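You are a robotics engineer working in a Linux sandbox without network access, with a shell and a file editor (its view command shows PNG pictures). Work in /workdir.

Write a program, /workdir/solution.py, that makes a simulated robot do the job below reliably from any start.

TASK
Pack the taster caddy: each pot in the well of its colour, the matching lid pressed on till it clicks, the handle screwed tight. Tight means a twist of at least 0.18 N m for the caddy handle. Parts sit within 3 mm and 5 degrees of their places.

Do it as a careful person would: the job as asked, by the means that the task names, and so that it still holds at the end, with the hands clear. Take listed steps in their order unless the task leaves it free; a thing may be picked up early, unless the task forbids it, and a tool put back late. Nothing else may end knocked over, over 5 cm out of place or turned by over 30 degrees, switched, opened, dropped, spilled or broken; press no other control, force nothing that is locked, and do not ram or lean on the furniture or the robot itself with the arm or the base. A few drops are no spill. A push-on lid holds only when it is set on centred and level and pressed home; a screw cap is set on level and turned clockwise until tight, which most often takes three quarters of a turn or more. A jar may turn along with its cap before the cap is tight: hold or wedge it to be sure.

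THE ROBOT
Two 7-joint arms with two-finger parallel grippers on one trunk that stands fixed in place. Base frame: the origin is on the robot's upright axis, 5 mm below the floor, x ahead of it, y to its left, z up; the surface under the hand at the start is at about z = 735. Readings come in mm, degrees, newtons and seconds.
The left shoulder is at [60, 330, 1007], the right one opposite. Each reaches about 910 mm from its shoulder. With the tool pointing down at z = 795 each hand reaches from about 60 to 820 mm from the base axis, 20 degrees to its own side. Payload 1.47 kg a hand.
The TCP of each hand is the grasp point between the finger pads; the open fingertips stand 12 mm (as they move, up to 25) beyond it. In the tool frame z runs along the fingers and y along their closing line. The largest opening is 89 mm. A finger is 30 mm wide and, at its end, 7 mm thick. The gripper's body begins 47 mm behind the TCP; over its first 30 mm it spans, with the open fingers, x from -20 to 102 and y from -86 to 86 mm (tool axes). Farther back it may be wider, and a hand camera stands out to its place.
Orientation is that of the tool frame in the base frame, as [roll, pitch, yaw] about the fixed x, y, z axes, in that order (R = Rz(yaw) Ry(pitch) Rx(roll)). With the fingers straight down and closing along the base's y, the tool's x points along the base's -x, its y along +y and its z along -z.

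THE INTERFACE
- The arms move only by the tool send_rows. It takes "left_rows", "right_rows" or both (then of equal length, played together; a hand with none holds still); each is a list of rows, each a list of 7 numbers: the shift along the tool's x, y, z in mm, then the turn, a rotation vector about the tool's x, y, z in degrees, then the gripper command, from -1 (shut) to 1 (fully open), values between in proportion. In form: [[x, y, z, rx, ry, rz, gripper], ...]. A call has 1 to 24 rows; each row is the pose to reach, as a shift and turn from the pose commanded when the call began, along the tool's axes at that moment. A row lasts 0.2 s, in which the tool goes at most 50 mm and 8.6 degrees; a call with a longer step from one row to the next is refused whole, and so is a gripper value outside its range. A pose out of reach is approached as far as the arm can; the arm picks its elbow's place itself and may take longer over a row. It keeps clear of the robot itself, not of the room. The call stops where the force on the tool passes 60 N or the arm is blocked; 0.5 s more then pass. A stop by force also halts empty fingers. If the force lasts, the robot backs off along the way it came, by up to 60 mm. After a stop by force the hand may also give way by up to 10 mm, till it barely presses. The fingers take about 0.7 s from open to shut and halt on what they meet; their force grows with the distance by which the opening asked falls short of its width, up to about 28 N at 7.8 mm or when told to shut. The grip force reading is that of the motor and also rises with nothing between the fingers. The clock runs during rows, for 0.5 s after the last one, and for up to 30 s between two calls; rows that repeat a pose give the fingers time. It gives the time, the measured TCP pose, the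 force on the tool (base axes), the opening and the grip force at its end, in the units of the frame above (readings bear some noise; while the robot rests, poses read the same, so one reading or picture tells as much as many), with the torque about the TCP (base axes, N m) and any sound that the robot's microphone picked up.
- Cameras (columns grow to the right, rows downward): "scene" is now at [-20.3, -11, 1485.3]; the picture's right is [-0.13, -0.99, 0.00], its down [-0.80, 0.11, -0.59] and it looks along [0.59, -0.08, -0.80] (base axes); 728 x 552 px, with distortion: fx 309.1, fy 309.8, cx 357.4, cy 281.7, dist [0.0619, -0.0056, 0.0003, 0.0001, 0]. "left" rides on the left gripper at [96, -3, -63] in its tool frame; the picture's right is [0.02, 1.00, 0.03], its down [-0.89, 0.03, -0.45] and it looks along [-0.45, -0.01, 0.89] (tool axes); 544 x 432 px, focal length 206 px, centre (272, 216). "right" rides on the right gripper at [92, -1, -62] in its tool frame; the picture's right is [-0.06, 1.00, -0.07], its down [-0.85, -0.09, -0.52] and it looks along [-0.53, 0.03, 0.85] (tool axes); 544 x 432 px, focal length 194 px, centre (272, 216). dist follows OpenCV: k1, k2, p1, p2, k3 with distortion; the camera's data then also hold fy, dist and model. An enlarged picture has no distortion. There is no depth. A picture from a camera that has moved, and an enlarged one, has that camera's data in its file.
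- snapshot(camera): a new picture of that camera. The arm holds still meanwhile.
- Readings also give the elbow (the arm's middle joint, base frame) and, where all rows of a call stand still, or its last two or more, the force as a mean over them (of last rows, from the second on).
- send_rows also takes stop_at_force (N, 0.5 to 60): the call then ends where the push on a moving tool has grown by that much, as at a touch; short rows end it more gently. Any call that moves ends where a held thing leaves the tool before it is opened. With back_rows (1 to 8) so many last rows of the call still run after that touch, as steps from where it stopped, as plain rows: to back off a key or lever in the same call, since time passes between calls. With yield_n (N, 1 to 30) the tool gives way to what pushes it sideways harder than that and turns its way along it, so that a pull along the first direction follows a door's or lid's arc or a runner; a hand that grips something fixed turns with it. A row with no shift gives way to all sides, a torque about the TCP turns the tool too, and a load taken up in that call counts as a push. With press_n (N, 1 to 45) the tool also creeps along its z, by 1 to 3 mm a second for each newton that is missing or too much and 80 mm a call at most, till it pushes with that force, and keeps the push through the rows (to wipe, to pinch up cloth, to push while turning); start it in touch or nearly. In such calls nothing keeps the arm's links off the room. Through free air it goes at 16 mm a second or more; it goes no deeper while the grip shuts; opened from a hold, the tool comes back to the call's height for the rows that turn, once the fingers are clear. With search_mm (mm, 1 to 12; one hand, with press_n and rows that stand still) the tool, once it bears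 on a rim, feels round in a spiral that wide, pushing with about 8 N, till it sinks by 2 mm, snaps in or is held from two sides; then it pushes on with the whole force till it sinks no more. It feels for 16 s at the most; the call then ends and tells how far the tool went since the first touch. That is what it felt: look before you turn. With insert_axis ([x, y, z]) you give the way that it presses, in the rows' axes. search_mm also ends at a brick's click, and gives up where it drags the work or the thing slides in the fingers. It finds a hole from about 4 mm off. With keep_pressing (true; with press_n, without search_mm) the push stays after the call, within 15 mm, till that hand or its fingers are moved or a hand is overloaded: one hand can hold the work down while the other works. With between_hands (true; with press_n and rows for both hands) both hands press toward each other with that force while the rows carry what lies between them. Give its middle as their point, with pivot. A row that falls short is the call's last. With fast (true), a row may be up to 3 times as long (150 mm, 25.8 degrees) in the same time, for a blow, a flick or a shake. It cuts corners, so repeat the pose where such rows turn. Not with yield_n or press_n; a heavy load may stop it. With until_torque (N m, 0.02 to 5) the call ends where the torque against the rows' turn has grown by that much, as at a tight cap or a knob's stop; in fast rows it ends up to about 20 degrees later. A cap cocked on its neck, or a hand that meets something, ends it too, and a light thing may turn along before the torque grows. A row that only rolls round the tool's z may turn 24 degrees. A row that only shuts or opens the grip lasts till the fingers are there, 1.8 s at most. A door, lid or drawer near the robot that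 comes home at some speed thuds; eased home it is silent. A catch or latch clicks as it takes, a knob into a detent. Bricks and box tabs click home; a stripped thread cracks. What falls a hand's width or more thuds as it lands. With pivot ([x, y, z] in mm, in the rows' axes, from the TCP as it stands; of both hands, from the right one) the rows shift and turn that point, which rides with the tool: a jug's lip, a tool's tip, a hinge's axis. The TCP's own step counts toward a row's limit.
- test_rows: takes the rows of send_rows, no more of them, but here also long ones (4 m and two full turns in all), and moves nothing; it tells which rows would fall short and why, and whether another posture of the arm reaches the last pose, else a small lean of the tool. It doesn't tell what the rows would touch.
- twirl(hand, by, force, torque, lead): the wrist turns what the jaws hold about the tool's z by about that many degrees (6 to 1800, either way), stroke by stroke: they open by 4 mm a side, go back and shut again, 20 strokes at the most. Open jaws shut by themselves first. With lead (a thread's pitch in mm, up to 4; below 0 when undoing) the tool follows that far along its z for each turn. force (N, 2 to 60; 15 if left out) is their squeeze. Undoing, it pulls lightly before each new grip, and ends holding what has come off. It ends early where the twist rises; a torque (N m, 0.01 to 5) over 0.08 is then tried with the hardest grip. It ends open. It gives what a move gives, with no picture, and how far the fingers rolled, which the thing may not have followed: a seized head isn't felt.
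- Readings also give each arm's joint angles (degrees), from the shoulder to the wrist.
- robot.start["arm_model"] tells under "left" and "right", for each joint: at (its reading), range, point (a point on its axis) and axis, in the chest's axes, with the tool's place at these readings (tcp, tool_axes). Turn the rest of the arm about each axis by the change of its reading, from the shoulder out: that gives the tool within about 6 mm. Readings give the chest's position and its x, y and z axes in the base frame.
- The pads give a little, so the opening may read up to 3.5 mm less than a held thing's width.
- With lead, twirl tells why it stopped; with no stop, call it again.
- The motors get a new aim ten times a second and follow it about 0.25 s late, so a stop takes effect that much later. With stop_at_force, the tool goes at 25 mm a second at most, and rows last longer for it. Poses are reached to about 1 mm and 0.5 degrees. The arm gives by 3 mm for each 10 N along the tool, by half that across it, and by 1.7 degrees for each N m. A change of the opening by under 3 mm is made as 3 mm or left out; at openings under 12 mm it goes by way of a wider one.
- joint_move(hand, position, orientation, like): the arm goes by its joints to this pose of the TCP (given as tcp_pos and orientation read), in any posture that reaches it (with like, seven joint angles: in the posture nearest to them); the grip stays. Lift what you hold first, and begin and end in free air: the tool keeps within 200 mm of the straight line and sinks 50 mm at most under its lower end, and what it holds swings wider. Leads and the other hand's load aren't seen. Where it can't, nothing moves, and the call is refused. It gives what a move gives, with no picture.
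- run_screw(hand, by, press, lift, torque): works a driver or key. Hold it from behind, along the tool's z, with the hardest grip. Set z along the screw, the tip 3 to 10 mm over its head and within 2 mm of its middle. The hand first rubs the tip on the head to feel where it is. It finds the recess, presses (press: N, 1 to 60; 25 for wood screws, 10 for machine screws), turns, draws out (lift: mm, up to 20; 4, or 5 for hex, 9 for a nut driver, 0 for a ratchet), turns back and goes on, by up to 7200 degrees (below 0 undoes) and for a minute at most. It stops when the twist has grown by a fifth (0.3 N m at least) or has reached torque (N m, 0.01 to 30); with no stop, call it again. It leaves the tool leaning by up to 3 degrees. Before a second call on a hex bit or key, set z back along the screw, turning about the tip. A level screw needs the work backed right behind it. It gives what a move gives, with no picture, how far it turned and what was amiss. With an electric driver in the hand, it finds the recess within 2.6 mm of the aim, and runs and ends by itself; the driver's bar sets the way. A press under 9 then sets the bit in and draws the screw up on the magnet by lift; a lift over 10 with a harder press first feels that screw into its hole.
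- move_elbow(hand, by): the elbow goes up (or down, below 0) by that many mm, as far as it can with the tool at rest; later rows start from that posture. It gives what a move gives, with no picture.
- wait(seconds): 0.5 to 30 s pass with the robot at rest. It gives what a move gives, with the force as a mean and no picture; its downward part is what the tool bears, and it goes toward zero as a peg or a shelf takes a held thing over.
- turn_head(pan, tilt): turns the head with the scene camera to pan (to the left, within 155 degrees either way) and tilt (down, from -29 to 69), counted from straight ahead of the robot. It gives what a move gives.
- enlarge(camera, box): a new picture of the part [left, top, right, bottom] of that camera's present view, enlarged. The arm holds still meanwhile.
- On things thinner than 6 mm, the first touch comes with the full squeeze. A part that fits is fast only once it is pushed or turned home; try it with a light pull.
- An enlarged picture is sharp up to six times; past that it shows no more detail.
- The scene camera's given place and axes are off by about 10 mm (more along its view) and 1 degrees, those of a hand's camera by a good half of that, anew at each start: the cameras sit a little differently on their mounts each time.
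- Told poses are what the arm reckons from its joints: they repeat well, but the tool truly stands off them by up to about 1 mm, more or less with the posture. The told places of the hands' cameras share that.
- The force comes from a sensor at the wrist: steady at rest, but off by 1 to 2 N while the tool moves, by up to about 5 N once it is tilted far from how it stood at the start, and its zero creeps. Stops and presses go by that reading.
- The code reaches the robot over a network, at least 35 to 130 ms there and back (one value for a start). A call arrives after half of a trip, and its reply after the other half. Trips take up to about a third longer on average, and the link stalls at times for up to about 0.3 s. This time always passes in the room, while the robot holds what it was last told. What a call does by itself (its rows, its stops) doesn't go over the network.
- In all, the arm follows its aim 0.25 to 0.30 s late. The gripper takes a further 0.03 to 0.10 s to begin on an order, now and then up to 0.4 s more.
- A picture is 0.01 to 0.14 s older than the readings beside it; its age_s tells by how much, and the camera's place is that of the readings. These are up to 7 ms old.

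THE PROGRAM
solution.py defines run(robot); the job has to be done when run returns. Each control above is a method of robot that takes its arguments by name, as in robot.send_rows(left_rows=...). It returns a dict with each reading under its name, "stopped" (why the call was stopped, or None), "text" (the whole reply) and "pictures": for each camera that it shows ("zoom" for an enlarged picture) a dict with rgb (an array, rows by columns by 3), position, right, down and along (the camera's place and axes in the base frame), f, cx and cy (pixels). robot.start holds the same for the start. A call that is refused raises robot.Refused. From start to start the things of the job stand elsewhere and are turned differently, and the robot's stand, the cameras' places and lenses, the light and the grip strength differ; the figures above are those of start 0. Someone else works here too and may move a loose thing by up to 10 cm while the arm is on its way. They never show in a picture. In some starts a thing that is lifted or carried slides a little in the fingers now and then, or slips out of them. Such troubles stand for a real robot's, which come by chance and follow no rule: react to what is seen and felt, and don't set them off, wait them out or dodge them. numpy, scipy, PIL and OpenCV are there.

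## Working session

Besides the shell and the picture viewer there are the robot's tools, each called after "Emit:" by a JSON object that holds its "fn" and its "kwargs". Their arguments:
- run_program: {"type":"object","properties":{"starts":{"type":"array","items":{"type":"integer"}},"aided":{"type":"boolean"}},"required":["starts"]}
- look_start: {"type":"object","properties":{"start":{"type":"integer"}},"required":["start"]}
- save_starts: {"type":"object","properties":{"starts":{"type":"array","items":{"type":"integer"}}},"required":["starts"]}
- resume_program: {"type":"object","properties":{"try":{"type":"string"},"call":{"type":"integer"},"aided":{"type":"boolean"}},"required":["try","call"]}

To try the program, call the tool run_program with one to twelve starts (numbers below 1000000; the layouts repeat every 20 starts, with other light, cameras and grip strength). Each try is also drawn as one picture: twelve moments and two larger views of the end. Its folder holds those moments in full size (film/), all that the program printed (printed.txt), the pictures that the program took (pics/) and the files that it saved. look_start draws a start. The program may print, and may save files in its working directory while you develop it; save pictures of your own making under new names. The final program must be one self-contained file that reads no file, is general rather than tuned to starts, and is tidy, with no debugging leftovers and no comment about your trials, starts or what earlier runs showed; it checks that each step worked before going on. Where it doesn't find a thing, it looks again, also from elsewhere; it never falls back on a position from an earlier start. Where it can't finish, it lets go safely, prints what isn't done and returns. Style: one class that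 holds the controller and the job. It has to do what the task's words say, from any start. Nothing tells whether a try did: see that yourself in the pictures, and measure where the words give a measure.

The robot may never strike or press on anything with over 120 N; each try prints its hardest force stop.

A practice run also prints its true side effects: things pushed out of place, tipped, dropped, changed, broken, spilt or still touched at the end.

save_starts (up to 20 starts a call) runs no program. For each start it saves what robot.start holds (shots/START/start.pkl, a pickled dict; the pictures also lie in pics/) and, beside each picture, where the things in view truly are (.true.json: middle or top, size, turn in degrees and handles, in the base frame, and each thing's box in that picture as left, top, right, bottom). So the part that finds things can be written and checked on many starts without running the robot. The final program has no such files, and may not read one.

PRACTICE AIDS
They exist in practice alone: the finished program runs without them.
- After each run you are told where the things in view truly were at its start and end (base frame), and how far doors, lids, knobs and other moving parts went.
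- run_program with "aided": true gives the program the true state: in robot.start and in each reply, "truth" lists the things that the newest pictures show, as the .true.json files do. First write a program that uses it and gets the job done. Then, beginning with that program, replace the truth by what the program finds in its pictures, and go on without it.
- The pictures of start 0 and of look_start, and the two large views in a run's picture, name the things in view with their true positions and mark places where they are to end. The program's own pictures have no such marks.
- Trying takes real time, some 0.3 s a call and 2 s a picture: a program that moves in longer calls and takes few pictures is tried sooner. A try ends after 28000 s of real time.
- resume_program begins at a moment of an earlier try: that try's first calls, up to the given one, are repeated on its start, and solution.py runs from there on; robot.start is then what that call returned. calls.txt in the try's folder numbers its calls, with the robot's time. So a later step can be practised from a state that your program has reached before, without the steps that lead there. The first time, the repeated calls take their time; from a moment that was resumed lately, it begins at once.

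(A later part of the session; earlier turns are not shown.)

Emit:
{"fn": "run_program", "kwargs": {"starts": [12241,13268,14292,15315,16338,17347], "aided": true}}

```text
start 12241: the program ran to its end; ended at 3567 s after 1491 calls; force stops 0; side effects: none; picture: runs/037_start12241/film.png
truly, at the start (base frame, mm): taster caddy middle [629.0, 45.0, 760.0], turned -78.0 degrees; red cracker pot middle [541.0, 281.0, 776.0], turned -60.0 degrees; green cracker pot middle [665.0, 253.0, 776.0], turned 13.0 degrees; orange cracker pot middle [618.0, -144.0, 776.0], turned -67.0 degrees; cream cracker pot middle [539.0, -214.0, 776.0], turned -16.0 degrees; red pot lid middle [745.0, -222.0, 754.0], turned 58.0 degrees; green pot lid middle [685.0, 431.0, 752.0], turned 49.0 degrees; orange pot lid middle [524.0, 172.0, 754.0], turned -153.0 degrees; cream pot lid middle [731.0, 274.0, 754.0], turned -79.0 degrees; caddy handle middle [769.0, -117.0, 761.0], turned 45.0 degrees; brown mailer right front ear middle [541.0, -650.0, 741.0], turned to -0.0 degrees (shut 90.0, open 0.0); brown mailer front wall middle [613.0, -552.0, 741.0], turned to 0.0 degrees (shut 90.0, open 0.0); brown mailer right outer wall middle [609.0, -704.0, 741.0], turned to 0.0 degrees (shut 90.0, open 0.0); caddy parts board middle [574.0, 298.0, 744.0], turned 110.0 degrees; brown mailer right wall top middle [591.0, -728.0, 741.0], turned to 0.0 degrees (shut 90.0, open 0.0); brown mailer right inner wall middle [573.0, -752.0, 741.0], turned to 0.0 degrees (shut 90.0, open 0.0)
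truly, at the end (base frame, mm): taster caddy middle [629.0, 45.0, 760.0], turned -78.0 degrees; red cracker pot middle [667.0, 101.0, 778.0], turned -72.0 degrees; green cracker pot middle [686.0, 7.0, 778.0], turned -11.0 degrees; orange cracker pot middle [570.0, 82.0, 778.0], turned -43.0 degrees; cream cracker pot middle [591.0, -14.0, 778.0], turned 42.0 degrees; red pot lid middle [667.0, 101.0, 803.0], turned 6.0 degrees; green pot lid middle [686.0, 7.0, 803.0], turned 12.0 degrees; orange pot lid middle [570.0, 82.0, 803.0], turned 119.0 degrees; cream pot lid middle [607.0, 18.0, 794.0], turned 127.0 degrees; caddy handle middle [768.0, -116.0, 761.0], turned 82.0 degrees; brown mailer right front ear middle [541.0, -650.0, 741.0], turned to -0.0 degrees (shut 90.0, open 0.0); brown mailer right inner wall middle [573.0, -752.0, 741.0], turned to 0.0 degrees (shut 90.0, open 0.0); brown mailer right wall top middle [591.0, -728.0, 741.0], turned to 0.0 degrees (shut 90.0, open 0.0)
truly, parts that move: brown mailer right front ear turns from 90 (shut) to 0 (open) degrees: -0 at the start, -0 to -0 on the way, -0 at the end; brown mailer front wall turns from 90 (shut) to 0 (open) degrees: 0 at the start, 0 to 0 on the way, 0 at the end; brown mailer right outer wall turns from 90 (shut) to 0 (open) degrees: 0 at the start, 0 to 0 on the way, 0 at the end; brown mailer right wall top turns from 90 (shut) to 0 (open) degrees: 0 at the start, 0 to 0 on the way, 0 at the end; brown mailer right inner wall turns from 90 (shut) to 0 (open) degrees: 0 at the start, 0 to 0 on the way, 0 at the end; brown mailer left front ear turns from 90 (shut) to 0 (open) degrees: -0 at the start, -0 to -0 on the way, -0 at the end; brown mailer left inner wall turns from 90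 (shut) to 0 (open) degrees: 0 at the start, 0 to 0 on the way, 0 at the end; brown mailer left wall top turns from 90 (shut) to 0 (open) degrees: 0 at the start, 0 to 0 on the way, 0 at the end
Looking again: the cream pot slipped out of the fingers.
Looking again: the cream lid slipped out of the fingers.
Looking again: the orange lid isn't where it was seen.
Looking again: the orange lid slipped out of the fingers.
Looking again: the red lid slipped out of the fingers.
   REFUSED joint_move it found no way there; nothing moved
   REFUSED joint_move it found no way there; nothing moved
Looking again: the red lid isn't where it was seen.
Looking again: the cream lid can't be found.
   REFUSED joint_move it found no way there; nothing moved
Looking again: the cream lid can't be found.
Looking again: the cream lid can't be found.
Looking again: the cream lid can't be found.
Looking again: the cream lid can't be found.
Not done: cream lid, handle.
cpu 1292

start 13268: the program ran to its end; ended at 1051 s after 551 calls; force stops 0; side effects: none; picture: runs/037_start13268/film.png
truly, at the start (base frame, mm): taster caddy middle [578.0, 66.0, 741.0], turned 107.0 degrees; red cracker pot middle [534.0, -259.0, 758.0], turned -79.0 degrees; green cracker pot middle [510.0, 316.0, 758.0], turned -173.0 degrees; orange cracker pot middle [421.0, -258.0, 758.0], turned 142.0 degrees; cream cracker pot middle [363.0, 373.0, 758.0], turned 110.0 degrees; red pot lid middle [590.0, -182.0, 735.0], turned -61.0 degrees; green pot lid middle [452.0, -156.0, 735.0], turned -159.0 degrees; orange pot lid middle [645.0, 243.0, 727.0], turned 52.0 degrees; cream pot lid middle [327.0, 299.0, 735.0], turned -154.0 degrees; caddy handle middle [411.0, -98.0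, 742.0], turned 174.0 degrees; caddy parts board middle [473.0, 328.0, 725.0], turned -99.0 degrees; caddy parts board middle [536.0, -192.0, 725.0], turned -88.0 degrees
truly, at the end (base frame, mm): taster caddy middle [577.0, 65.0, 741.0], turned 107.0 degrees; red cracker pot middle [544.0, 4.0, 760.0], turned -55.0 degrees; green cracker pot middle [514.0, 98.0, 760.0], turned 164.0 degrees; orange cracker pot middle [638.0, 34.0, 760.0], turned 178.0 degrees; cream cracker pot middle [608.0, 127.0, 760.0], turned 97.0 degrees; red pot lid middle [544.0, 4.0, 785.0], turned -36.0 degrees; green pot lid middle [514.0, 98.0, 785.0], turned -135.0 degrees; orange pot lid middle [638.0, 34.0, 785.0], turned 28.0 degrees; cream pot lid middle [608.0, 127.0, 785.0], turned -165.0 degrees; caddy handle middle [577.0, 65.0, 802.0], turned -68.0 degrees; brown mailer front wall middle [446.0, -648.0, 722.0], turned to 0.0 degrees (shut 90.0, open 0.0); brown mailer left front ear middle [413.0, -530.0, 722.0], turned to -0.0 degrees (shut 90.0, open 0.0); brown mailer right front ear middle [482.0, -764.0, 722.0], turned to -0.0 degrees (shut 90.0, open 0.0); brown mailer middle [530.0, -623.0, 722.0], turned -74.0 degrees; brown mailer left outer wall middle [495.0, -503.0, 722.0], turned to 0.0 degrees (shut 90.0, open 0.0); brown mailer left wall top middle [487.0, -474.0, 722.0], turned to 0.0 degrees (shut 90.0, open 0.0)
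truly, parts that move: brown mailer front wall turns from 90 (shut) to 0 (open) degrees: 0 at the start, 0 to 0 on the way, 0 at the end; brown mailer left front ear turns from 90 (shut) to 0 (open) degrees: -0 at the start, -0 to -0 on the way, -0 at the end; brown mailer right front ear turns from 90 (shut) to 0 (open) degrees: -0 at the start, -0 to -0 on the way, -0 at the end; brown mailer left outer wall turns from 90 (shut) to 0 (open) degrees: 0 at the start, 0 to 0 on the way, 0 at the end; brown mailer left wall top turns from 90 (shut) to 0 (open) degrees: 0 at the start, 0 to 0 on the way, 0 at the end; brown mailer right outer wall turns from 90 (shut) to 0 (open) degrees: 0 at the start, 0 to 0 on the way, 0 at the end; brown mailer left inner wall turns from 90 (shut) to 0 (open) degrees: 0 at the start, 0 to 0 on the way, 0 at the end; brown mailer left back ear turns from 90 (shut) to 0 (open) degrees: 0 at the start, 0 to 0 on the way, 0 at the end
Looking again: the cream pot slipped out of the fingers.
Looking again: the cream lid slipped out of the fingers.
Looking again: the handle slipped out of the fingers.
The caddy is packed.
cpu 207

start 14292: the program ran to its end; ended at 1144 s after 604 calls; force stops 0; side effects: none; picture: runs/037_start14292/film.png
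truly, at the start (base frame, mm): taster caddy middle [642.0, -111.0, 740.0], turned -84.0 degrees; red cracker pot middle [684.0, -368.0, 755.0], turned -64.0 degrees; green cracker pot middle [729.0, 173.0, 747.0], turned -19.0 degrees; orange cracker pot middle [451.0, -317.0, 755.0], turned 162.0 degrees; cream cracker pot middle [667.0, 9.0, 751.0], turned 83.0 degrees; red pot lid middle [602.0, 164.0, 735.0], turned 155.0 degrees; green pot lid middle [504.0, -309.0, 735.0], turned -168.0 degrees; orange pot lid middle [454.0, -419.0, 735.0], turned -142.0 degrees; cream pot lid middle [467.0, 17.0, 735.0], turned 65.0 degrees; caddy handle middle [680.0, -270.0, 740.0], turned -99.0 degrees; caddy parts board middle [561.0, 106.0, 725.0], turned -76.0 degrees; caddy parts board middle [565.0, -346.0, 725.0], turned -87.0 degrees
truly, at the end (base frame, mm): taster caddy middle [639.0, -111.0, 740.0], turned -85.0 degrees; red cracker pot middle [679.0, -62.0, 757.0], turned -42.0 degrees; green cracker pot middle [687.0, -152.0, 757.0], turned -169.0 degrees; orange cracker pot middle [590.0, -70.0, 757.0], turned -175.0 degrees; cream cracker pot middle [597.0, -161.0, 757.0], turned 40.0 degrees; red pot lid middle [679.0, -62.0, 782.0], turned 130.0 degrees; green pot lid middle [687.0, -152.0, 780.0], turned -157.0 degrees; orange pot lid middle [590.0, -70.0, 780.0], turned -107.0 degrees; cream pot lid middle [597.0, -161.0, 780.0], turned 40.0 degrees; caddy handle middle [639.0, -111.0, 796.0], turned -18.0 degrees; brown mailer front wall middle [388.0, -841.0, 722.0], turned to 0.0 degrees (shut 90.0, open 0.0); brown mailer left front ear middle [458.0, -741.0, 722.0], turned to -0.0 degrees (shut 90.0, open 0.0); brown mailer right front ear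 middle [319.0, -942.0, 722.0], turned to -0.0 degrees (shut 90.0, open 0.0); brown mailer middle [460.0, -891.0, 722.0], turned -125.0 degrees; brown mailer left outer wall middle [531.0, -788.0, 722.0], turned to 0.0 degrees (shut 90.0, open 0.0); brown mailer left wall top middle [548.0, -764.0, 722.0], turned to 0.0 degrees (shut 90.0, open 0.0)
truly, parts that move: brown mailer front wall turns from 90 (shut) to 0 (open) degrees: 0 at the start, 0 to 0 on the way, 0 at the end; brown mailer left front ear turns from 90 (shut) to 0 (open) degrees: -0 at the start, -0 to -0 on the way, -0 at the end; brown mailer right front ear turns from 90 (shut) to 0 (open) degrees: -0 at the start, -0 to -0 on the way, -0 at the end; brown mailer left outer wall turns from 90 (shut) to 0 (open) degrees: 0 at the start, 0 to 0 on the way, 0 at the end; brown mailer left wall top turns from 90 (shut) to 0 (open) degrees: 0 at the start, 0 to 0 on the way, 0 at the end; brown mailer left inner wall turns from 90 (shut) to 0 (open) degrees: 0 at the start, 0 to 0 on the way, 0 at the end
Looking again: the cream pot slipped out of the fingers.
Looking again: the green pot slipped out of the fingers.
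Looking again: the orange lid slipped out of the fingers.
Looking again: the handle slipped out of the fingers.
The caddy is packed.
cpu 272

start 15315: the program ran to its end; ended at 1147 s after 581 calls; force stops 0; side effects: none; picture: runs/037_start15315/film.png
truly, at the start (base frame, mm): taster caddy middle [606.0, -30.0, 741.0], turned 13.0 degrees; red cracker pot middle [549.0, -283.0, 756.0], turned -141.0 degrees; green cracker pot middle [737.0, 183.0, 749.0], turned -172.0 degrees; orange cracker pot middle [578.0, -388.0, 756.0], turned -36.0 degrees; cream cracker pot middle [457.0, 79.0, 753.0], turned 57.0 degrees; red pot lid middle [448.0, -177.0, 736.0], turned 99.0 degrees; green pot lid middle [493.0, 273.0, 736.0], turned 122.0 degrees; orange pot lid middle [630.0, 304.0, 736.0], turned -123.0 degrees; cream pot lid middle [620.0, -331.0, 736.0], turned 162.0 degrees; caddy handle middle [454.0, -333.0, 745.0], turned 129.0 degrees; caddy parts board middle [560.0, 213.0, 726.0], turned -85.0 degrees; caddy parts board middle [513.0, -269.0, 726.0], turned -113.0 degrees
truly, at the end (base frame, mm): taster caddy middle [606.0, -29.0, 741.0], turned 12.0 degrees; red cracker pot middle [551.0, 6.0, 758.0], turned -145.0 degrees; green cracker pot middle [640.0, 26.0, 758.0], turned 175.0 degrees; orange cracker pot middle [571.0, -83.0, 758.0], turned 123.0 degrees; cream cracker pot middle [659.0, -64.0, 758.0], turned 56.0 degrees; red pot lid middle [551.0, 6.0, 782.0], turned 97.0 degrees; green pot lid middle [640.0, 26.0, 782.0], turned 96.0 degrees; orange pot lid middle [571.0, -83.0, 782.0], turned -159.0 degrees; cream pot lid middle [659.0, -64.0, 782.0], turned -175.0 degrees; caddy handle middle [606.0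, -29.0, 797.0], turned 124.0 degrees; brown mailer right front ear middle [244.0, -747.0, 724.0], turned to -0.0 degrees (shut 90.0, open 0.0); brown mailer front wall middle [341.0, -672.0, 724.0], turned to 0.0 degrees (shut 90.0, open 0.0); brown mailer right outer wall middle [295.0, -817.0, 724.0], turned to 0.0 degrees (shut 90.0, open 0.0); brown mailer right wall top middle [271.0, -836.0, 724.0], turned to 0.0 degrees (shut 90.0, open 0.0); brown mailer middle [394.0, -741.0, 724.0], turned -142.0 degrees; brown mailer right inner wall middle [248.0, -853.0, 724.0], turned to 0.0 degrees (shut 90.0, open 0.0)
truly, parts that move: brown mailer right front ear turns from 90 (shut) to 0 (open) degrees: -0 at the start, -0 to -0 on the way, -0 at the end; brown mailer front wall turns from 90 (shut) to 0 (open) degrees: 0 at the start, 0 to 0 on the way, 0 at the end; brown mailer right outer wall turns from 90 (shut) to 0 (open) degrees: 0 at the start, 0 to 0 on the way, 0 at the end; brown mailer right wall top turns from 90 (shut) to 0 (open) degrees: 0 at the start, 0 to 0 on the way, 0 at the end; brown mailer right inner wall turns from 90 (shut) to 0 (open) degrees: 0 at the start, 0 to 0 on the way, 0 at the end; brown mailer left front ear turns from 90 (shut) to 0 (open) degrees: -0 at the start, -0 to -0 on the way, -0 at the end; brown mailer left inner wall turns from 90 (shut) to 0 (open) degrees: 0 at the start, 0 to 0 on the way, 0 at the end; brown mailer left wall top turns from 90 (shut) to 0 (open) degrees: 0 at the start, 0 to 0 on the way, 0 at the end
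Looking again: the cream pot isn't where it was seen.
Looking again: the red pot slipped out of the fingers.
Looking again: the orange pot slipped out of the fingers.
Looking again: the red lid slipped out of the fingers.
Looking again: the handle slipped out of the fingers.
The caddy is packed.
cpu 282

start 16338: the program ran to its end; ended at 1515 s after 789 calls; force stops 0; side effects: none; picture: runs/037_start16338/film.png
truly, at the start (base frame, mm): taster caddy middle [503.0, 118.0, 742.0], turned -103.0 degrees; red cracker pot middle [527.0, -153.0, 757.0], turned -114.0 degrees; green cracker pot middle [728.0, 221.0, 749.0], turned 174.0 degrees; orange cracker pot middle [696.0, 374.0, 757.0], turned 27.0 degrees; cream cracker pot middle [564.0, -23.0, 757.0], turned -158.0 degrees; red pot lid middle [486.0, 306.0, 737.0], turned 33.0 degrees; green pot lid middle [418.0, -10.0, 737.0], turned -116.0 degrees; orange pot lid middle [548.0, 386.0, 737.0], turned 56.0 degrees; cream pot lid middle [331.0, -143.0, 729.0], turned -20.0 degrees; caddy handle middle [658.0, -29.0, 742.0], turned 30.0 degrees; caddy parts board middle [515.0, -96.0, 727.0], turned -95.0 degrees; brown mailer left lid wing middle [470.0, -342.0, 725.0], turned to 0.0 degrees (shut 90.0, open 0.0); brown mailer left back ear middle [383.0, -369.0, 725.0], turned to 0.0 degrees (shut 90.0, open 0.0); caddy parts board middle [597.0, 356.0, 727.0], turned -115.0 degrees; brown mailer left inner wall middle [277.0, -353.0, 725.0], turned to 0.0 degrees (shut 90.0, open 0.0); brown mailer left wall top middle [291.0, -379.0, 725.0], turned to 0.0 degrees (shut 90.0, open 0.0)
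truly, at the end (base frame, mm): taster caddy middle [503.0, 118.0, 742.0], turned -103.0 degrees; red cracker pot middle [556.0, 151.0, 759.0], turned 123.0 degrees; green cracker pot middle [536.0, 64.0, 759.0], turned -162.0 degrees; orange cracker pot middle [470.0, 172.0, 759.0], turned -18.0 degrees; cream cracker pot middle [449.0, 84.0, 759.0], turned -145.0 degrees; red pot lid middle [556.0, 151.0, 782.0], turned 23.0 degrees; green pot lid middle [536.0, 64.0, 782.0], turned -107.0 degrees; orange pot lid middle [620.0, 369.0, 737.0], turned -3.0 degrees; cream pot lid middle [449.0, 84.0, 782.0], turned 6.0 degrees; caddy handle middle [656.0, -25.0, 742.0], turned 107.0 degrees; brown mailer right front ear middle [339.0, -665.0, 725.0], turned to -0.0 degrees (shut 90.0, open 0.0); brown mailer front wall middle [283.0, -557.0, 725.0], turned to 0.0 degrees (shut 90.0, open 0.0); cracker sample box middle [319.0, -860.0, 738.0], turned -17.0 degrees; brown mailer right outer wall middle [418.0, -629.0, 725.0], turned to 0.0 degrees (shut 90.0, open 0.0); brown mailer right wall top middle [431.0, -655.0, 725.0], turned to 0.0 degrees (shut 90.0, open 0.0); brown mailer right inner wall middle [444.0, -681.0, 725.0], turned to 0.0 degrees (shut 90.0, open 0.0)
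truly, parts that move: brown mailer left lid wing turns from 90 (shut) to 0 (open) degrees: 0 at the start, 0 to 0 on the way, 0 at the end; brown mailer left back ear turns from 90 (shut) to 0 (open) degrees: 0 at the start, 0 to 0 on the way, 0 at the end; brown mailer left inner wall turns from 90 (shut) to 0 (open) degrees: 0 at the start, 0 to 0 on the way, 0 at the end; brown mailer left wall top turns from 90 (shut) to 0 (open) degrees: 0 at the start, 0 to 0 on the way, 0 at the end; brown mailer right front ear turns from 90 (shut) to 0 (open) degrees: -0 at the start, -0 to -0 on the way, -0 at the end; brown mailer front wall turns from 90 (shut) to 0 (open) degrees: 0 at the start, 0 to 0 on the way, 0 at the end; brown mailer right outer wall turns from 90 (shut) to 0 (open) degrees: 0 at the start, 0 to 0 on the way, 0 at the end; brown mailer right wall top turns from 90 (shut) to 0 (open) degrees: 0 at the start, 0 to 0 on the way, 0 at the end
Looking again: the red pot isn't where it was seen.
Looking again: the red pot slipped out of the fingers.
Looking again: the green pot slipped out of the fingers.
Looking again: the orange pot slipped out of the fingers.
Looking again: the green lid slipped out of the fingers.
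Looking again: the cream lid slipped out of the fingers.
Looking again: the orange lid slipped out of the fingers.
Looking again: the orange lid slipped out of the fingers.
Looking again: the orange lid isn't where it was seen.
Looking again: the orange lid isn't where it was seen.
Looking again: the orange lid isn't where it was seen.
Looking again: the orange lid isn't where it was seen.
Looking again: the orange lid isn't where it was seen.
Not done: orange lid, handle.
cpu 500

start 17347: the program ran to its end; ended at 1383 s after 704 calls; force stops 0; side effects: none; picture: runs/037_start17347/film.png
truly, at the start (base frame, mm): taster caddy middle [668.0, -205.0, 744.0], turned -19.0 degrees; red cracker pot middle [678.0, -14.0, 760.0], turned 65.0 degrees; green cracker pot middle [644.0, -459.0, 760.0], turned -45.0 degrees; orange cracker pot middle [799.0, 39.0, 760.0], turned 103.0 degrees; cream cracker pot middle [513.0, -526.0, 760.0], turned 100.0 degrees; red pot lid middle [498.0, -416.0, 737.0], turned -154.0 degrees; green pot lid middle [456.0, -287.0, 729.0], turned 43.0 degrees; orange pot lid middle [590.0, 86.0, 737.0], turned -112.0 degrees; cream pot lid middle [426.0, -437.0, 737.0], turned 175.0 degrees; caddy handle middle [551.0, -338.0, 744.0], turned 138.0 degrees; brown mailer left lid wing middle [463.0, -640.0, 724.0], turned to 0.0 degrees (shut 90.0, open 0.0); caddy parts board middle [548.0, -445.0, 727.0], turned -91.0 degrees; brown mailer left back ear middle [391.0, -696.0, 724.0], turned to 0.0 degrees (shut 90.0, open 0.0); brown mailer left inner wall middle [287.0, -718.0, 724.0], turned to 0.0 degrees (shut 90.0, open 0.0); brown mailer left wall top middle [309.0, -738.0, 724.0], turned to 0.0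 degrees (shut 90.0, open 0.0); brown mailer left outer wall middle [331.0, -758.0, 724.0], turned to 0.0 degrees (shut 90.0, open 0.0)
truly, at the end (base frame, mm): taster caddy middle [668.0, -205.0, 744.0], turned -19.0 degrees; red cracker pot middle [637.0, -139.0, 763.0], turned 55.0 degrees; green cracker pot middle [732.0, -174.0, 763.0], turned -21.0 degrees; orange cracker pot middle [602.0, -238.0, 763.0], turned 82.0 degrees; cream cracker pot middle [698.0, -269.0, 763.0], turned 143.0 degrees; red pot lid middle [571.0, -521.0, 737.0], turned 91.0 degrees; green pot lid middle [732.0, -174.0, 790.0], turned -35.0 degrees; orange pot lid middle [575.0, -146.0, 746.0], turned 172.0 degrees; cream pot lid middle [698.0, -269.0, 790.0], turned -160.0 degrees; caddy handle middle [551.0, -338.0, 744.0], turned 138.0 degrees; brown mailer left inner wall middle [287.0, -718.0, 724.0], turned to 0.0 degrees (shut 90.0, open 0.0); brown mailer left wall top middle [309.0, -738.0, 724.0], turned to 0.0 degrees (shut 90.0, open 0.0); brown mailer left outer wall middle [331.0, -758.0, 724.0], turned to 0.0 degrees (shut 90.0, open 0.0); brown mailer left front ear middle [274.0, -824.0, 724.0], turned to -0.0 degrees (shut 90.0, open 0.0); brown mailer left back ear middle [391.0, -696.0, 724.0], turned to 0.0 degrees (shut 90.0, open 0.0); brown mailer left lid wing middle [463.0, -640.0, 724.0], turned to 0.0 degrees (shut 90.0, open 0.0)
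truly, parts that move: brown mailer left lid wing turns from 90 (shut) to 0 (open) degrees: 0 at the start, 0 to 0 on the way, 0 at the end; brown mailer left back ear turns from 90 (shut) to 0 (open) degrees: 0 at the start, 0 to 0 on the way, 0 at the end; brown mailer left inner wall turns from 90 (shut) to 0 (open) degrees: 0 at the start, 0 to 0 on the way, 0 at the end; brown mailer left wall top turns from 90 (shut) to 0 (open) degrees: 0 at the start, 0 to 0 on the way, 0 at the end; brown mailer left outer wall turns from 90 (shut) to 0 (open) degrees: 0 at the start, 0 to 0 on the way, 0 at the end; brown mailer left front ear turns from 90 (shut) to 0 (open) degrees: -0 at the start, -0 to -0 on the way, -0 at the end; brown mailer tuck flap turns from 90 (shut) to 0 (open) degrees: -0 at the start, -0 to -0 on the way, -0 at the end; brown mailer lid turns from 90 (shut) to 0 (open) degrees: -0 at the start, -0 to -0 on the way, -0 at the end
Looking again: the cream pot slipped out of the fingers.
Looking again: the red pot slipped out of the fingers.
Looking again: the green lid slipped out of the fingers.
Looking again: the orange lid slipped out of the fingers.
Looking again: the red lid slipped out of the fingers.
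Looking again: the cream lid slipped out of the fingers.
Looking again: the green lid isn't where it was seen.
Looking again: the green lid slipped out of the fingers.
Looking again: the red lid isn't where it was seen.
Looking again: the red lid isn't where it was seen.
Looking again: the red lid isn't where it was seen.
Looking again: the red lid isn't where it was seen.
Looking again: the red lid isn't where it was seen.
Not done: red lid, orange lid, handle.
cpu 455
```

```bash
cd /workdir && ls && wc -l src/* && ls runs | tail -20
```

```text
all.txt
base.py
build.py
debug.py
dev.py
ed.py
lg.sh
lint.py
lq.sh
lst.py
meas.py
mk.py
mont.py
old
pics
pm.py
res.py
runs
shots
solution.py
src
start0
t_arm.py
t_cal.py
t_col.py
t_flip.py
t_hold.py
t_hollow.py
t_item.py
t_parts.py
t_reach.py
t_scene.py
t_search.py
t_seated.py
t_trace.py
t_tune.py
t_tw.py
tmp
   79 src/00_head.py
   56 src/10_geom.py
  124 src/11_geom2.py
   84 src/12_arm.py
  142 src/20_vision.py
  246 src/21_find.py
   60 src/22_ground.py
   64 src/23_grips.py
  185 src/30_motion.py
  294 src/40_look.py
  176 src/50_plan.py
  279 src/60_job.py
   54 src/collect.py
 1843 total
032_start171
033_start160
034_start164
035_start10217
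035_start11239
035_start2041
035_start3062
035_start4083
035_start5105
035_start6129
035_start7153
035_start8174
035_start9196
036_start7153
037_start12241
037_start13268
037_start14292
037_start15315
037_start16338
037_start17347
```

```bash
cd /workdir && cat src/00_head.py src/40_look.py
```

```text
"""Pack the taster caddy: pots into their wells, lids clicked on, the handle screwed tight.

Things are found by matching the outlines of their shapes to the edges in the pictures.
The caddy's rings give the size of the kit and serve to calibrate the cameras.
Units are mm, degrees, newtons and newton metres; places are in the base frame.
"""
from collections import Counter
from contextlib import suppress
from itertools import permutations, product
from types import SimpleNamespace

import cv2
import numpy as np
from scipy import ndimage
from scipy.spatial.transform import Rotation

AHEAD, LEFT, UP = np.eye(3)
SIDE = {"left": 1, "right": -1}
CORNERS = np.array([[1.0, 1, 0], [-1, 1, 0], [-1, -1, 0], [1, -1, 0]])

# The robot. A camera's doubt is the expected error of its place (3) and of its turn (3).
SHOULDER = {hand: np.array([60.0, 330.0 * side, 1007.0]) for hand, side in SIDE.items()}
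UPPER_ARM, FOREARM, WRIST_OFFSET, HAND_LENGTH = 297.7, 351.2, 76.0, 247.0
UPPER_ARM_KINK, FOREARM_KINK = 10.2, 12.8
ARM_SPREAD = 0.1  # How far the hand drifts outward for each newton that it pushes down.
FULL_OPENING, SHUT_OPENING = 89.0, 14.0
HAND_CAMERA_DOUBT, SCENE_CAMERA_DOUBT = (5, 5, 12, 0.6, 0.6, 0.6), (15, 15, 15, 1, 1, 1)
WORK_X, WORK_Y, ROUGH_LEVEL = (200, 1100), (-760, 760), 735.0
SAFE_HEIGHT = 88.0  # Of a travelling hand over the table.

# The kit at its nominal size. A round part is given along its axis, from its middle:
#   half, radius           its half length and its greatest radius
#   circles, sides         the circles (height, radius) that show as edges, and the sides between such
#   opaque, solid          the cylinders (from, to, radius) that hide what lies behind, and that fill it
#   score                  how well its outline matches a fair picture
#   seat                   the height of its middle over the caddy's top, once it is packed
#   usual, lying, fallen   how its axis is tilted as a rule, on its side, and after a fall
#   step                   the angle between the attitudes that a search tries
#   crest, rolls           on its side: where it is highest, and how far off the vertical a grip may come
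SHAPES = {
    "pot": dict(half=28.0, radius=25.0, score=0.58, seat=12.0, step=12, crest=0.0,
                usual=[0], lying=90, fallen=[0, 25, 55, 75, 90], rolls=[0, 15, -15, 30, -30],
                circles=[(-26.2, 25.05), (-8.9, 25.15), (12.6, 25.25), (27, 25.05)],
                sides=[((-26, 25.1), (26, 25.1))], opaque=[(-25, 12, 24.5)], solid=[(-28, 28, 25)]),
    "lid": dict(half=6.0, radius=28.3, score=0.8, seat=37.0, step=12,
                usual=[0], lying=90, fallen=[0, 25, 50, 70, 90], rolls=[0, 20, -20],
                circles=[(-5.4, 28.25), (4.9, 28.2)],
                sides=[((-5, 28.3), (4, 28.3))], opaque=[(-5.4, 4.9, 28.2)], solid=[(-6, 6, 28.3)]),
    "handle": dict(half=53.0, radius=17.0, score=0.58, seat=53.0, step=8, crest=29.5,
                   usual=[0, 88.7], lying=88.7, fallen=[0, 45, 70, 88.7, 107, 132], rolls=[0, 15, -15],
                   circles=[(-53, 14.9), (-45.6, 14.9), (33, 16.9), (46.9, 16.9), (52.9, 13)],
                   sides=[((-53, 15), (-46, 15)), ((-44, 9.8), (24, 8.6)), ((25, 9), (33, 17)),
                          ((33, 17), (47, 17)), ((47, 17), (53, 13))],
                   opaque=[(-53, -45.6, 14.9), (-45, 53, 8.6), (29, 52.5, 13), (33, 46.9, 16.9)],
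                   solid=[(-53, -44, 15), (-44, 28, 10), (28, 53, 17)]),
}
WIDTHS = {"pot": [(-28, 50.0)], "lid": [(-6, 56.5)], "handle": [(-53, 29.6), (-30, 19.0), (12, 33.6)],
          "caddy": [(0, 8.0)]}  # From which height on the fingers meet which width.
COLOURS = {"green": (-0.5, 0.7), "red": (1.0, 0.05), "orange": (0.6, 0.85), "cream": (0.1, 0.2)}  # See chroma.
PARTS = [*product(("pot", "lid"), COLOURS), ("handle", None)]
CADDY_HALF, CADDY_HEIGHT, WELL_PITCH, WELL_DEPTH = 85.0, 26.0, 48.0, 16.0
RING_INNER, RING_OUTER = 26.0, 34.0
STUD_HEIGHT, STUD_RADIUS, THREAD_LENGTH, THREAD_PITCH = 14.0, 4.0, 4.2, 1.5
BOARD_THICKNESS = 8.0
LEAFLET_HALF, LEAFLET_HEIGHT, LEAFLET_LEAN = 210.0, 270.0, 20.0

# Looking. A score tells how well an outline lies on edges, and a rating takes in the colour too.
LEAST_OUTLINE, CADDY_SCORE = 110.0, 0.5
TRACE_RATING, LEAST_RATING, SURE_RATING = 0.22, 0.5, 0.72
INSPECTION_STANCES = ((-130, 220, 30), (-10, 220, 30), (110, 220, 30))  # As look_from takes them.
CALIBRATION_STANCES = ((-150, 230, 15, -25), (-80, 300, 25), (-70, 200, 12, -20, -15), (-10, 220, 8, 20, 10))
SEARCH_STANCES = ((60, 250, 0), (0, 0, 0), (-100, 250, -100), (0, 420, -60))  # Ahead of the caddy, aside, roll.

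# Packing.
POT_SQUEEZE = 4.0  # A pot may be thin-walled, and would crack in the full grip.
LID_PUSHES = (13, 21, 29, 36, 41, 45)
SNUG_TWISTS, STEADYING_PUSH = (0.08, 0.12), 9
TIGHT, FIRM = 0.22, 0.32  # The least twist that is accepted, and the one aimed at.
MOST_STEPS, MOST_REPEATS = 45, 5
    # ------------------------------------------------------------------ looking

    def enlarged(self, camera, view, points):
        """An enlarged picture of the part of a camera's view that holds some points."""
        pixels = project(view, points)
        low = np.clip(pixels.min(0), 0, view.size - 60)
        box = np.r_[low, np.clip(pixels.max(0), low + 60, view.size)].astype(int).tolist()
        view = picture_view(self.robot.enlarge(camera=camera, box=box)["pictures"]["zoom"])
        return corrected(view, self.camera_error.get(camera, np.zeros(6)))

    def look(self, hand, things, margin):
        """A hand camera's view of some things, taken once the arm has come to rest."""
        self.note(self.robot.wait(seconds=0.5))
        (place, axes), mount = self.pose(hand), self.mounts[hand]
        points = np.vstack([hull(item) + margin * shift for item in things for shift in (AHEAD, -AHEAD, LEFT, -LEFT)])
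        view = self.enlarged(hand, moved(mount, eye=place + axes @ mount.eye, axes=axes @ mount.axes), points)
        width = self.state[hand + "_width"]
        view.screens = [(place + axes @ [x, side * (width / 2 + 7), finger_length(width) - 39], axes[:, 2], 40, 9)
                        for x in (-9, 9) for side in (-1, 1)]
        return view

    def look_from(self, hand, item, margin, roll, distance=220, forward=28, aside=0, lean=0):
        """Go to where a hand's camera has a thing at a distance and in a direction, and look at it.

        roll is the wrist's last joint, roughly; lean tips the hand sideways."""
        outward, side = bearing(item.place - SHOULDER[hand]), SIDE[hand]
        sight = turn(AHEAD, aside) @ turn(LEFT, -forward) @ UP
        balls, choices = hand_balls(self.opening[hand]), []
        for out, more in product(range(-10, 60, 5), (0, 20, -20, 45, -45, 90, -90)):
            axes = leaning(outward, out) @ leaning(outward + 90 * side, lean) @ pointing_down(
                outward + 180 + side * (roll + more))
            pose = item.place - axes @ (self.mounts[hand].eye + distance * sight), axes
            pose = raised(pose, max(self.level + SAFE_HEIGHT - lowest(pose, balls), 0))
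            lack = min(posture(hand, *pose)[1] - 6, self.gaps([pose], balls)[0][0] - 24, 0)
            choices.append((10 * lack - abs(out) - abs(more) / 2, pose))
        self.bring(hand, max(choices, key=lambda choice: choice[0])[1])
        return self.look(hand, [item], margin)

    def overview(self):
        """Enlarged pictures of the whole work from the head, with the arms out of sight."""
        self.park(SIDE)
        if not self.scene:
            self.note(self.robot.turn_head(pan=0, tilt=52))
            self.scene = picture_view(self.robot.snapshot(camera="scene")["pictures"]["scene"])
        return [self.enlarged("scene", self.scene, [650, y, self.level] + CORNERS * [420, 260, 0])
                for y in (370, -370, 0)]

    def calibrate(self, hand):
        """Measure the caddy and the error of a hand's camera on each other. The first hand to
        do it also finds the size of the kit, and the height of the work by touch."""
        first = not self.camera_error
        views = [self.look_from(hand, self.caddy, 45 if first else 12, -150, 230, 15, 25)]
        caddy = self.caddy
        if first:
            guesses = [moved(caddy, scale=caddy.scale * size) for size in np.arange(0.88, 1.14, 0.04)]
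            seen = best_first([fit(guess, views, (8, 5, 3, 2), (30, 30, 0, 2, 2, 5, 10))
                               for guess in peaks(guesses, views, (66, 66), 6, 5)])[0]
            caddy = moved(caddy, place=seen.place, scale=(seen.scale + caddy.scale) / 2)
        views += [self.look_from(hand, caddy, 20 if first else 12, *stance) for stance in CALIBRATION_STANCES]
        freedom = np.array((30, 30, 10, 0, 0, 10, 4) if first else (1, 1, 0.3, 0, 0, 0.2, 0))
        caddy = calibrate_on(caddy, views, freedom)
        self.check_fit(caddy, views)
        if first:
            self.caddy, self.level = caddy, caddy.place[2] - CADDY_HEIGHT * caddy.scale
            caddy = moved(caddy, place=np.r_[caddy.place[:2], self.touch_caddy(hand)])
            caddy = calibrate_on(caddy, views, freedom * [1, 1, 0.02, 0, 0, 1, 0.5])
            self.check_fit(caddy, views)
            self.caddy, self.level = caddy, caddy.place[2] - CADDY_HEIGHT * caddy.scale
        self.camera_error[hand] = caddy.camera_error
        self.wells, self.palette[hand] = read_rings(caddy, [corrected(view, caddy.camera_error) for view in views])

    def check_fit(self, caddy, views):
        if min(match(caddy, [corrected(view, caddy.camera_error)], others=())[0] for view in views) < 0.55:
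            raise RuntimeError("the caddy isn't in the same place in all views")

    def touch_caddy(self, hand):
        """The height of the caddy's top, felt with the fingertips between two wells."""
        caddy = self.caddy
        spots = [caddy.place + caddy.scale * caddy.axes @ heading(yaw) * 66 for yaw in range(0, 360, 90)]
        pose = self.poise(hand, min(spots, key=lambda spot: np.linalg.norm(spot - SHOULDER[hand])), 12)
        touched = self.feel(hand, raised(pose, -11), force=2.5, step=1.0)
        height = lowest(self.pose(hand), hand_balls(self.state[hand + "_width"]))
        self.rise(hand)
        self.set_opening(hand, FULL_OPENING)
        if not touched or abs(height - caddy.place[2]) > 8:
            raise RuntimeError("the caddy's top wasn't felt where it was seen")
        return height

    def poise(self, hand, spot, above, yaws=range(0, 360, 15)):
        """Hold the shut fingertips above a spot. Gives the pose in which they would touch it."""
        balls, choices = hand_balls(SHUT_OPENING), []
        for tilt, yaw in product((0, 10, -10, 20, -20, 30, 40), yaws):
            axes = pointing_down(yaw) @ turn(LEFT, tilt)
            pose = spot - axes @ [-15 * np.sign(tilt), 0, finger_length(SHUT_OPENING)], axes
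            joints, ease = posture(hand, *raised(pose, 30))
            gap = self.gaps([raised(pose, 12)], balls)[0][0]
            roll = abs(joints[6] - self.state[hand + "_joint angles"][6])
            choices.append((3 * min(ease, 10) + 5 * min(gap, 10) - abs(tilt) - roll / 30, pose))
        pose = max(choices, key=lambda choice: choice[0])[1]
        self.rise(hand)
        self.set_opening(hand, SHUT_OPENING)
        self.bring(hand, raised(pose, max(self.level + SAFE_HEIGHT - spot[2], 24)))
        self.move(hand, raised(pose, above), step=12, within=1.5)
        return pose

    def get_bearings(self):
        """Find the caddy and the leaflet, and calibrate all three cameras on the caddy."""
        self.camera_error, self.level = {}, ROUGH_LEVEL
        plan = plan_view(self.overview(), self.level)
        caddy = find_caddy([plan], self.level)
        if caddy.score < 0.55:
            raise RuntimeError("the caddy isn't in sight")
        self.caddy = caddy
        self.see_leaflet(plan)
        for hand in sorted(SIDE, key=lambda hand: np.linalg.norm(caddy.place - SHOULDER[hand])):
            self.calibrate(hand)
        views = self.overview()
        seen, eye = find_caddy([plan_view(views, self.level)], self.level), views[0].eye
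        shift = self.caddy.place - eye - (seen.place - eye) * self.caddy.scale / seen.scale
        error = np.r_[shift @ views[0].axes, 0, 0, 0]
        fitted = fit(self.caddy, [corrected(view, error) for view in views], (6, 4, 2, 1.5),
                     (0,) * 7 + SCENE_CAMERA_DOUBT)
        if fitted.score < 0.55 or angle(seen.place - eye, caddy.place - eye) > 0.3:
            raise RuntimeError("the caddy has moved")
        self.camera_error["scene"] = error + fitted.camera_error
        views = [corrected(view, self.camera_error["scene"]) for view in views]
        self.palette["scene"] = read_rings(self.caddy, views)[1]
        return views

    def see_leaflet(self, plan):
        leaflet = find_leaflet(plan, self.level, self.caddy)
        self.leaflet = leaflet if leaflet.score > 0.06 else self.leaflet

    def seat(self, part):
        """A part as it is to end."""
        corner = self.wells.get(part.colour, np.zeros(3))
        local = WELL_PITCH * corner + SHAPES[part.kind]["seat"] * UP
        return moved(part, place=self.caddy.place + self.caddy.scale * self.caddy.axes @ local, axes=np.eye(3))

    def follow_caddy(self, views, others):
        """Find the caddy anew in some views, and with it what is packed. Tells whether it was seen."""
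        caddy = relocate_caddy(self.caddy, views, 8, others)
        if caddy.score < CADDY_SCORE:
            caddy = relocate_caddy(self.caddy, views, 130, [self.parts[name_of(self.held)]] if self.held else (), 42)
            if caddy.score < CADDY_SCORE - 0.03 * min(len(self.packed), 4):
                return False
        self.caddy = caddy
        self.parts.update({name: self.seat(self.parts[name]) for name in self.packed})
        return True

    def see_caddy(self, hand, view):
        """Follow the caddy in a hand's view, or else in a wider one."""
        others = list(self.parts.values())
        if not (self.follow_caddy([view], others) or self.follow_caddy([self.look(hand, [self.caddy], 130)], others)):
            raise RuntimeError("the caddy isn't where it was")

    def survey(self, views=None):
        """Find all loose parts from the head, and with the hands' cameras where that leaves a doubt."""
        plan = plan_view(views or self.overview(), self.level)
        self.follow_caddy([plan], [self.parts[name] for name in self.packed])
        self.see_leaflet(plan)
        for colour in COLOURS:
            if f"{colour} pot" in self.packed and f"{colour} lid" not in self.packed:
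                self.check_well(self.parts[f"{colour} pot"], plan)
        before, self.inspected = self.parts, []
        self.parts = {name: part for name, part in before.items() if part.measured and name not in self.fallen}
        self.search(plan, "scene", (grid(400, 600, 200)[1:] + 480 * AHEAD).reshape(-1, 3))
        self.boards = find_boards(plan, self.level, self.caddy, self.parts.values(), self.palette["scene"])
        for (ahead, aside, roll), hand in product(SEARCH_STANCES, SIDE):
            if self.doubtful():
                spot = np.r_[self.caddy.place[:2] + [ahead, aside * SIDE[hand]], self.level]
                view = self.look_from(hand, moved(self.caddy, place=spot), 130, roll, 340, 15)
                self.search(view, hand, spot + 100 * CORNERS)
        for name in set(map(name_of, self.doubtful())) - set(self.parts):
            self.fallen.setdefault(name, before.get(name, self.caddy).place)

    def check_well(self, pot, view):
        """Whether a view shows a pot in its well. If not, it is to be looked for."""
        if fit(self.seat(pot), [view], (2, 1.5, 1), (1, 1, 1, 1, 1, 0), self.beside(pot)).score > 0.28:
            return True
        self.packed.discard(name_of(pot))
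        self.fallen[name_of(pot)] = self.seat(pot).place
        return False

    def certain(self):
        """The parts whose places are known well enough."""
        return [part for name, part in self.parts.items()
                if name not in self.fallen and (part.measured or part.rating > SURE_RATING)]

    def doubtful(self):
        return [part for part in kit(self.caddy) if name_of(part) not in map(name_of, self.certain())]

    def could_rest(self, guess, aloft=False):
        """Whether a part could rest like this: before the leaflet, and over the caddy or else beside it."""
        foot = np.r_[guess.place[:2], self.level]
        before = not self.leaflet or distance_to_leaflet(self.leaflet, foot) > 0
        return before and (distance_to(self.caddy, foot) < 15 if aloft else distance_to(self.caddy, foot) > 3)

    def search(self, view, camera, spots):
        """Look for the doubtful parts in a view, round some spots."""
        wanted, known, found = self.doubtful(), self.certain(), []
        for kind in sorted({part.kind for part in wanted}):
            alike = [part for part in wanted if part.kind == kind]
            for tilt in SHAPES[kind]["usual"]:
                guesses = list(filter(self.could_rest, rough_places(alike[0], self.level + 6, tilt, view, spots)))
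                for part in alike:
                    found += sightings(part, guesses, 7, view, self.palette[camera], known)
        for item in surest_first(found):
            name = name_of(item)
            new = not any(name == name_of(other) or clashes(item, other, view) for other in known)
            if new and item.rating > LEAST_RATING:
                known.append(item)
                self.parts[name] = surest_first([item, self.parts.get(name, item)])[0]
        for part in wanted:
            if name_of(part) in self.fallen:
                any(map(self.inspect, self.traces(part, view, camera, spots)))

    def traces(self, part, view, camera, spots):
        """Yields the likeliest few places of a fallen part in a view, however it may have come to rest."""
        caddy, known, name = self.caddy, self.certain(), name_of(part)
        found = [self.parts.pop(name)] if name in self.parts else []
        yield from [item for item in found if item.rating > SURE_RATING]
        bare = unexplained(view, [caddy, *known])
        for tilt in SHAPES[part.kind]["fallen"]:
            low = rough_places(part, self.level + 5, tilt, bare, spots)
            high = [guess for up in (-8, 10, 40)
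                    for guess in rough_places(part, caddy.place[2] + up * caddy.scale, tilt, bare, [caddy.place])]
            for guesses in (filter(self.could_rest, low), [guess for guess in high if self.could_rest(guess, True)]):
                found += sightings(part, guesses, 3, bare, self.palette[camera], known)
        found.append(rated(refit(self.seat(part), [view], known, 1), [view], self.palette[camera], known))
        for item in found:
            item.rating -= np.linalg.norm(item.place - self.fallen[name]) / 1000
        yield from spread_out([item for item in surest_first(found) if item.rating > TRACE_RATING], 40, 2)
        below = moved(part, place=np.r_[self.fallen[name][:2], self.level + 24])
        yield below if self.could_rest(below) else moved(below, place=below.place + CADDY_HEIGHT * UP)

    def inspect(self, guess):
        """Look from three sides at a place where a fallen part may be. Tells whether it is there."""
        name, others = name_of(guess), self.certain()
        if any(name_of(other) == name and np.linalg.norm(other.place - guess.place) < 20 for other in self.inspected):
            return False
        self.inspected.append(guess)
        self.parts[name] = guess
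        hand = nearer_hand(guess.place)
        views = [self.look_from(hand, guess, 45, *stance) for stance in INSPECTION_STANCES]
        del self.parts[name]
        found = fallen_part(guess, views, self.palette[hand], others, self.caddy)
        if found.rating > LEAST_RATING:
            self.parts[name] = moved(found, measured=True)
            del self.fallen[name]
        return name in self.parts

    def beside(self, part):
        return [other for name, other in self.parts.items() if name != name_of(part)]

    def recognise(self, hand, part, views, half):
        """Measure a part in close views. Gives None unless the latest view shows it."""
        others = self.beside(part)
        found = pin_down(part, views, half, others)[0]
        if views[1:]:
            found = moved(oriented(found, views, others), measured=True)
        elif found.kind != "handle" and found.axes[:, 2] @ part.axes[:, 2] < 0:
            found = turned_over(found)
        latest = moved(found, score=match(found, views[-1:], others=others)[0])
        found = moved(found, rating=rated(latest, views, self.palette[hand], others).rating)
        if found.rating < LEAST_RATING - 0.1 * (not is_upright(found)) - 0.1 * (self.misses[name_of(part)] > 2):
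            return None
        if angle(found.axes[:, 2], UP) < 3.5:
            found.axes = np.eye(3)
        self.parts[name_of(part)] = found
        return found

    def check_hold(self, view):
        """Measure how the held part sits in the fingers now."""
        held, pose = self.held, self.pose(self.held.hand)
        guesses = [from_frame(moved(held, axes=turn(LEFT, tilt) @ held.axes, place=held.grip.anchor + turn(LEFT, tilt)
                                    @ (held.place - held.grip.anchor)), pose) for tilt in range(-90, 91, 3)]
        shifts = grid(14, 14, 2).reshape(-1, 3) @ pose[1].T[[0, 2, 1]]
        for guess in guesses:
            scores = match(guess, [view], shifts, 1.0, ())
            guess.place, guess.score = guess.place + shifts[scores.argmax()], scores.max()
        expected = from_frame(held, pose)

        def merit(item):
            return item.score - max(angle(item.axes[:, 2], expected.axes[:, 2]) - 15, 0) / 400

        stayed = fit(expected, [view], (2, 1.5, 1, 1), (1, 1, 0.15, 0.1, 0.1, 0))
        slid = max((fit(guess, [view], (3, 2, 1.2, 1), (8, 1, 8, 1, 10, 0))
                    for guess in [expected] + sorted(guesses, key=merit)[-4:]), key=merit)
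        found = slid if merit(slid) > stayed.score + 0.1 else stayed
        if held.kind == "pot" and self.state[held.hand + "_grasp_force"] < 5 and merit(found) < 0.25:
            self.lose_hold()
        self.held, self.parts[name_of(held)] = in_frame(found, pose), found
```

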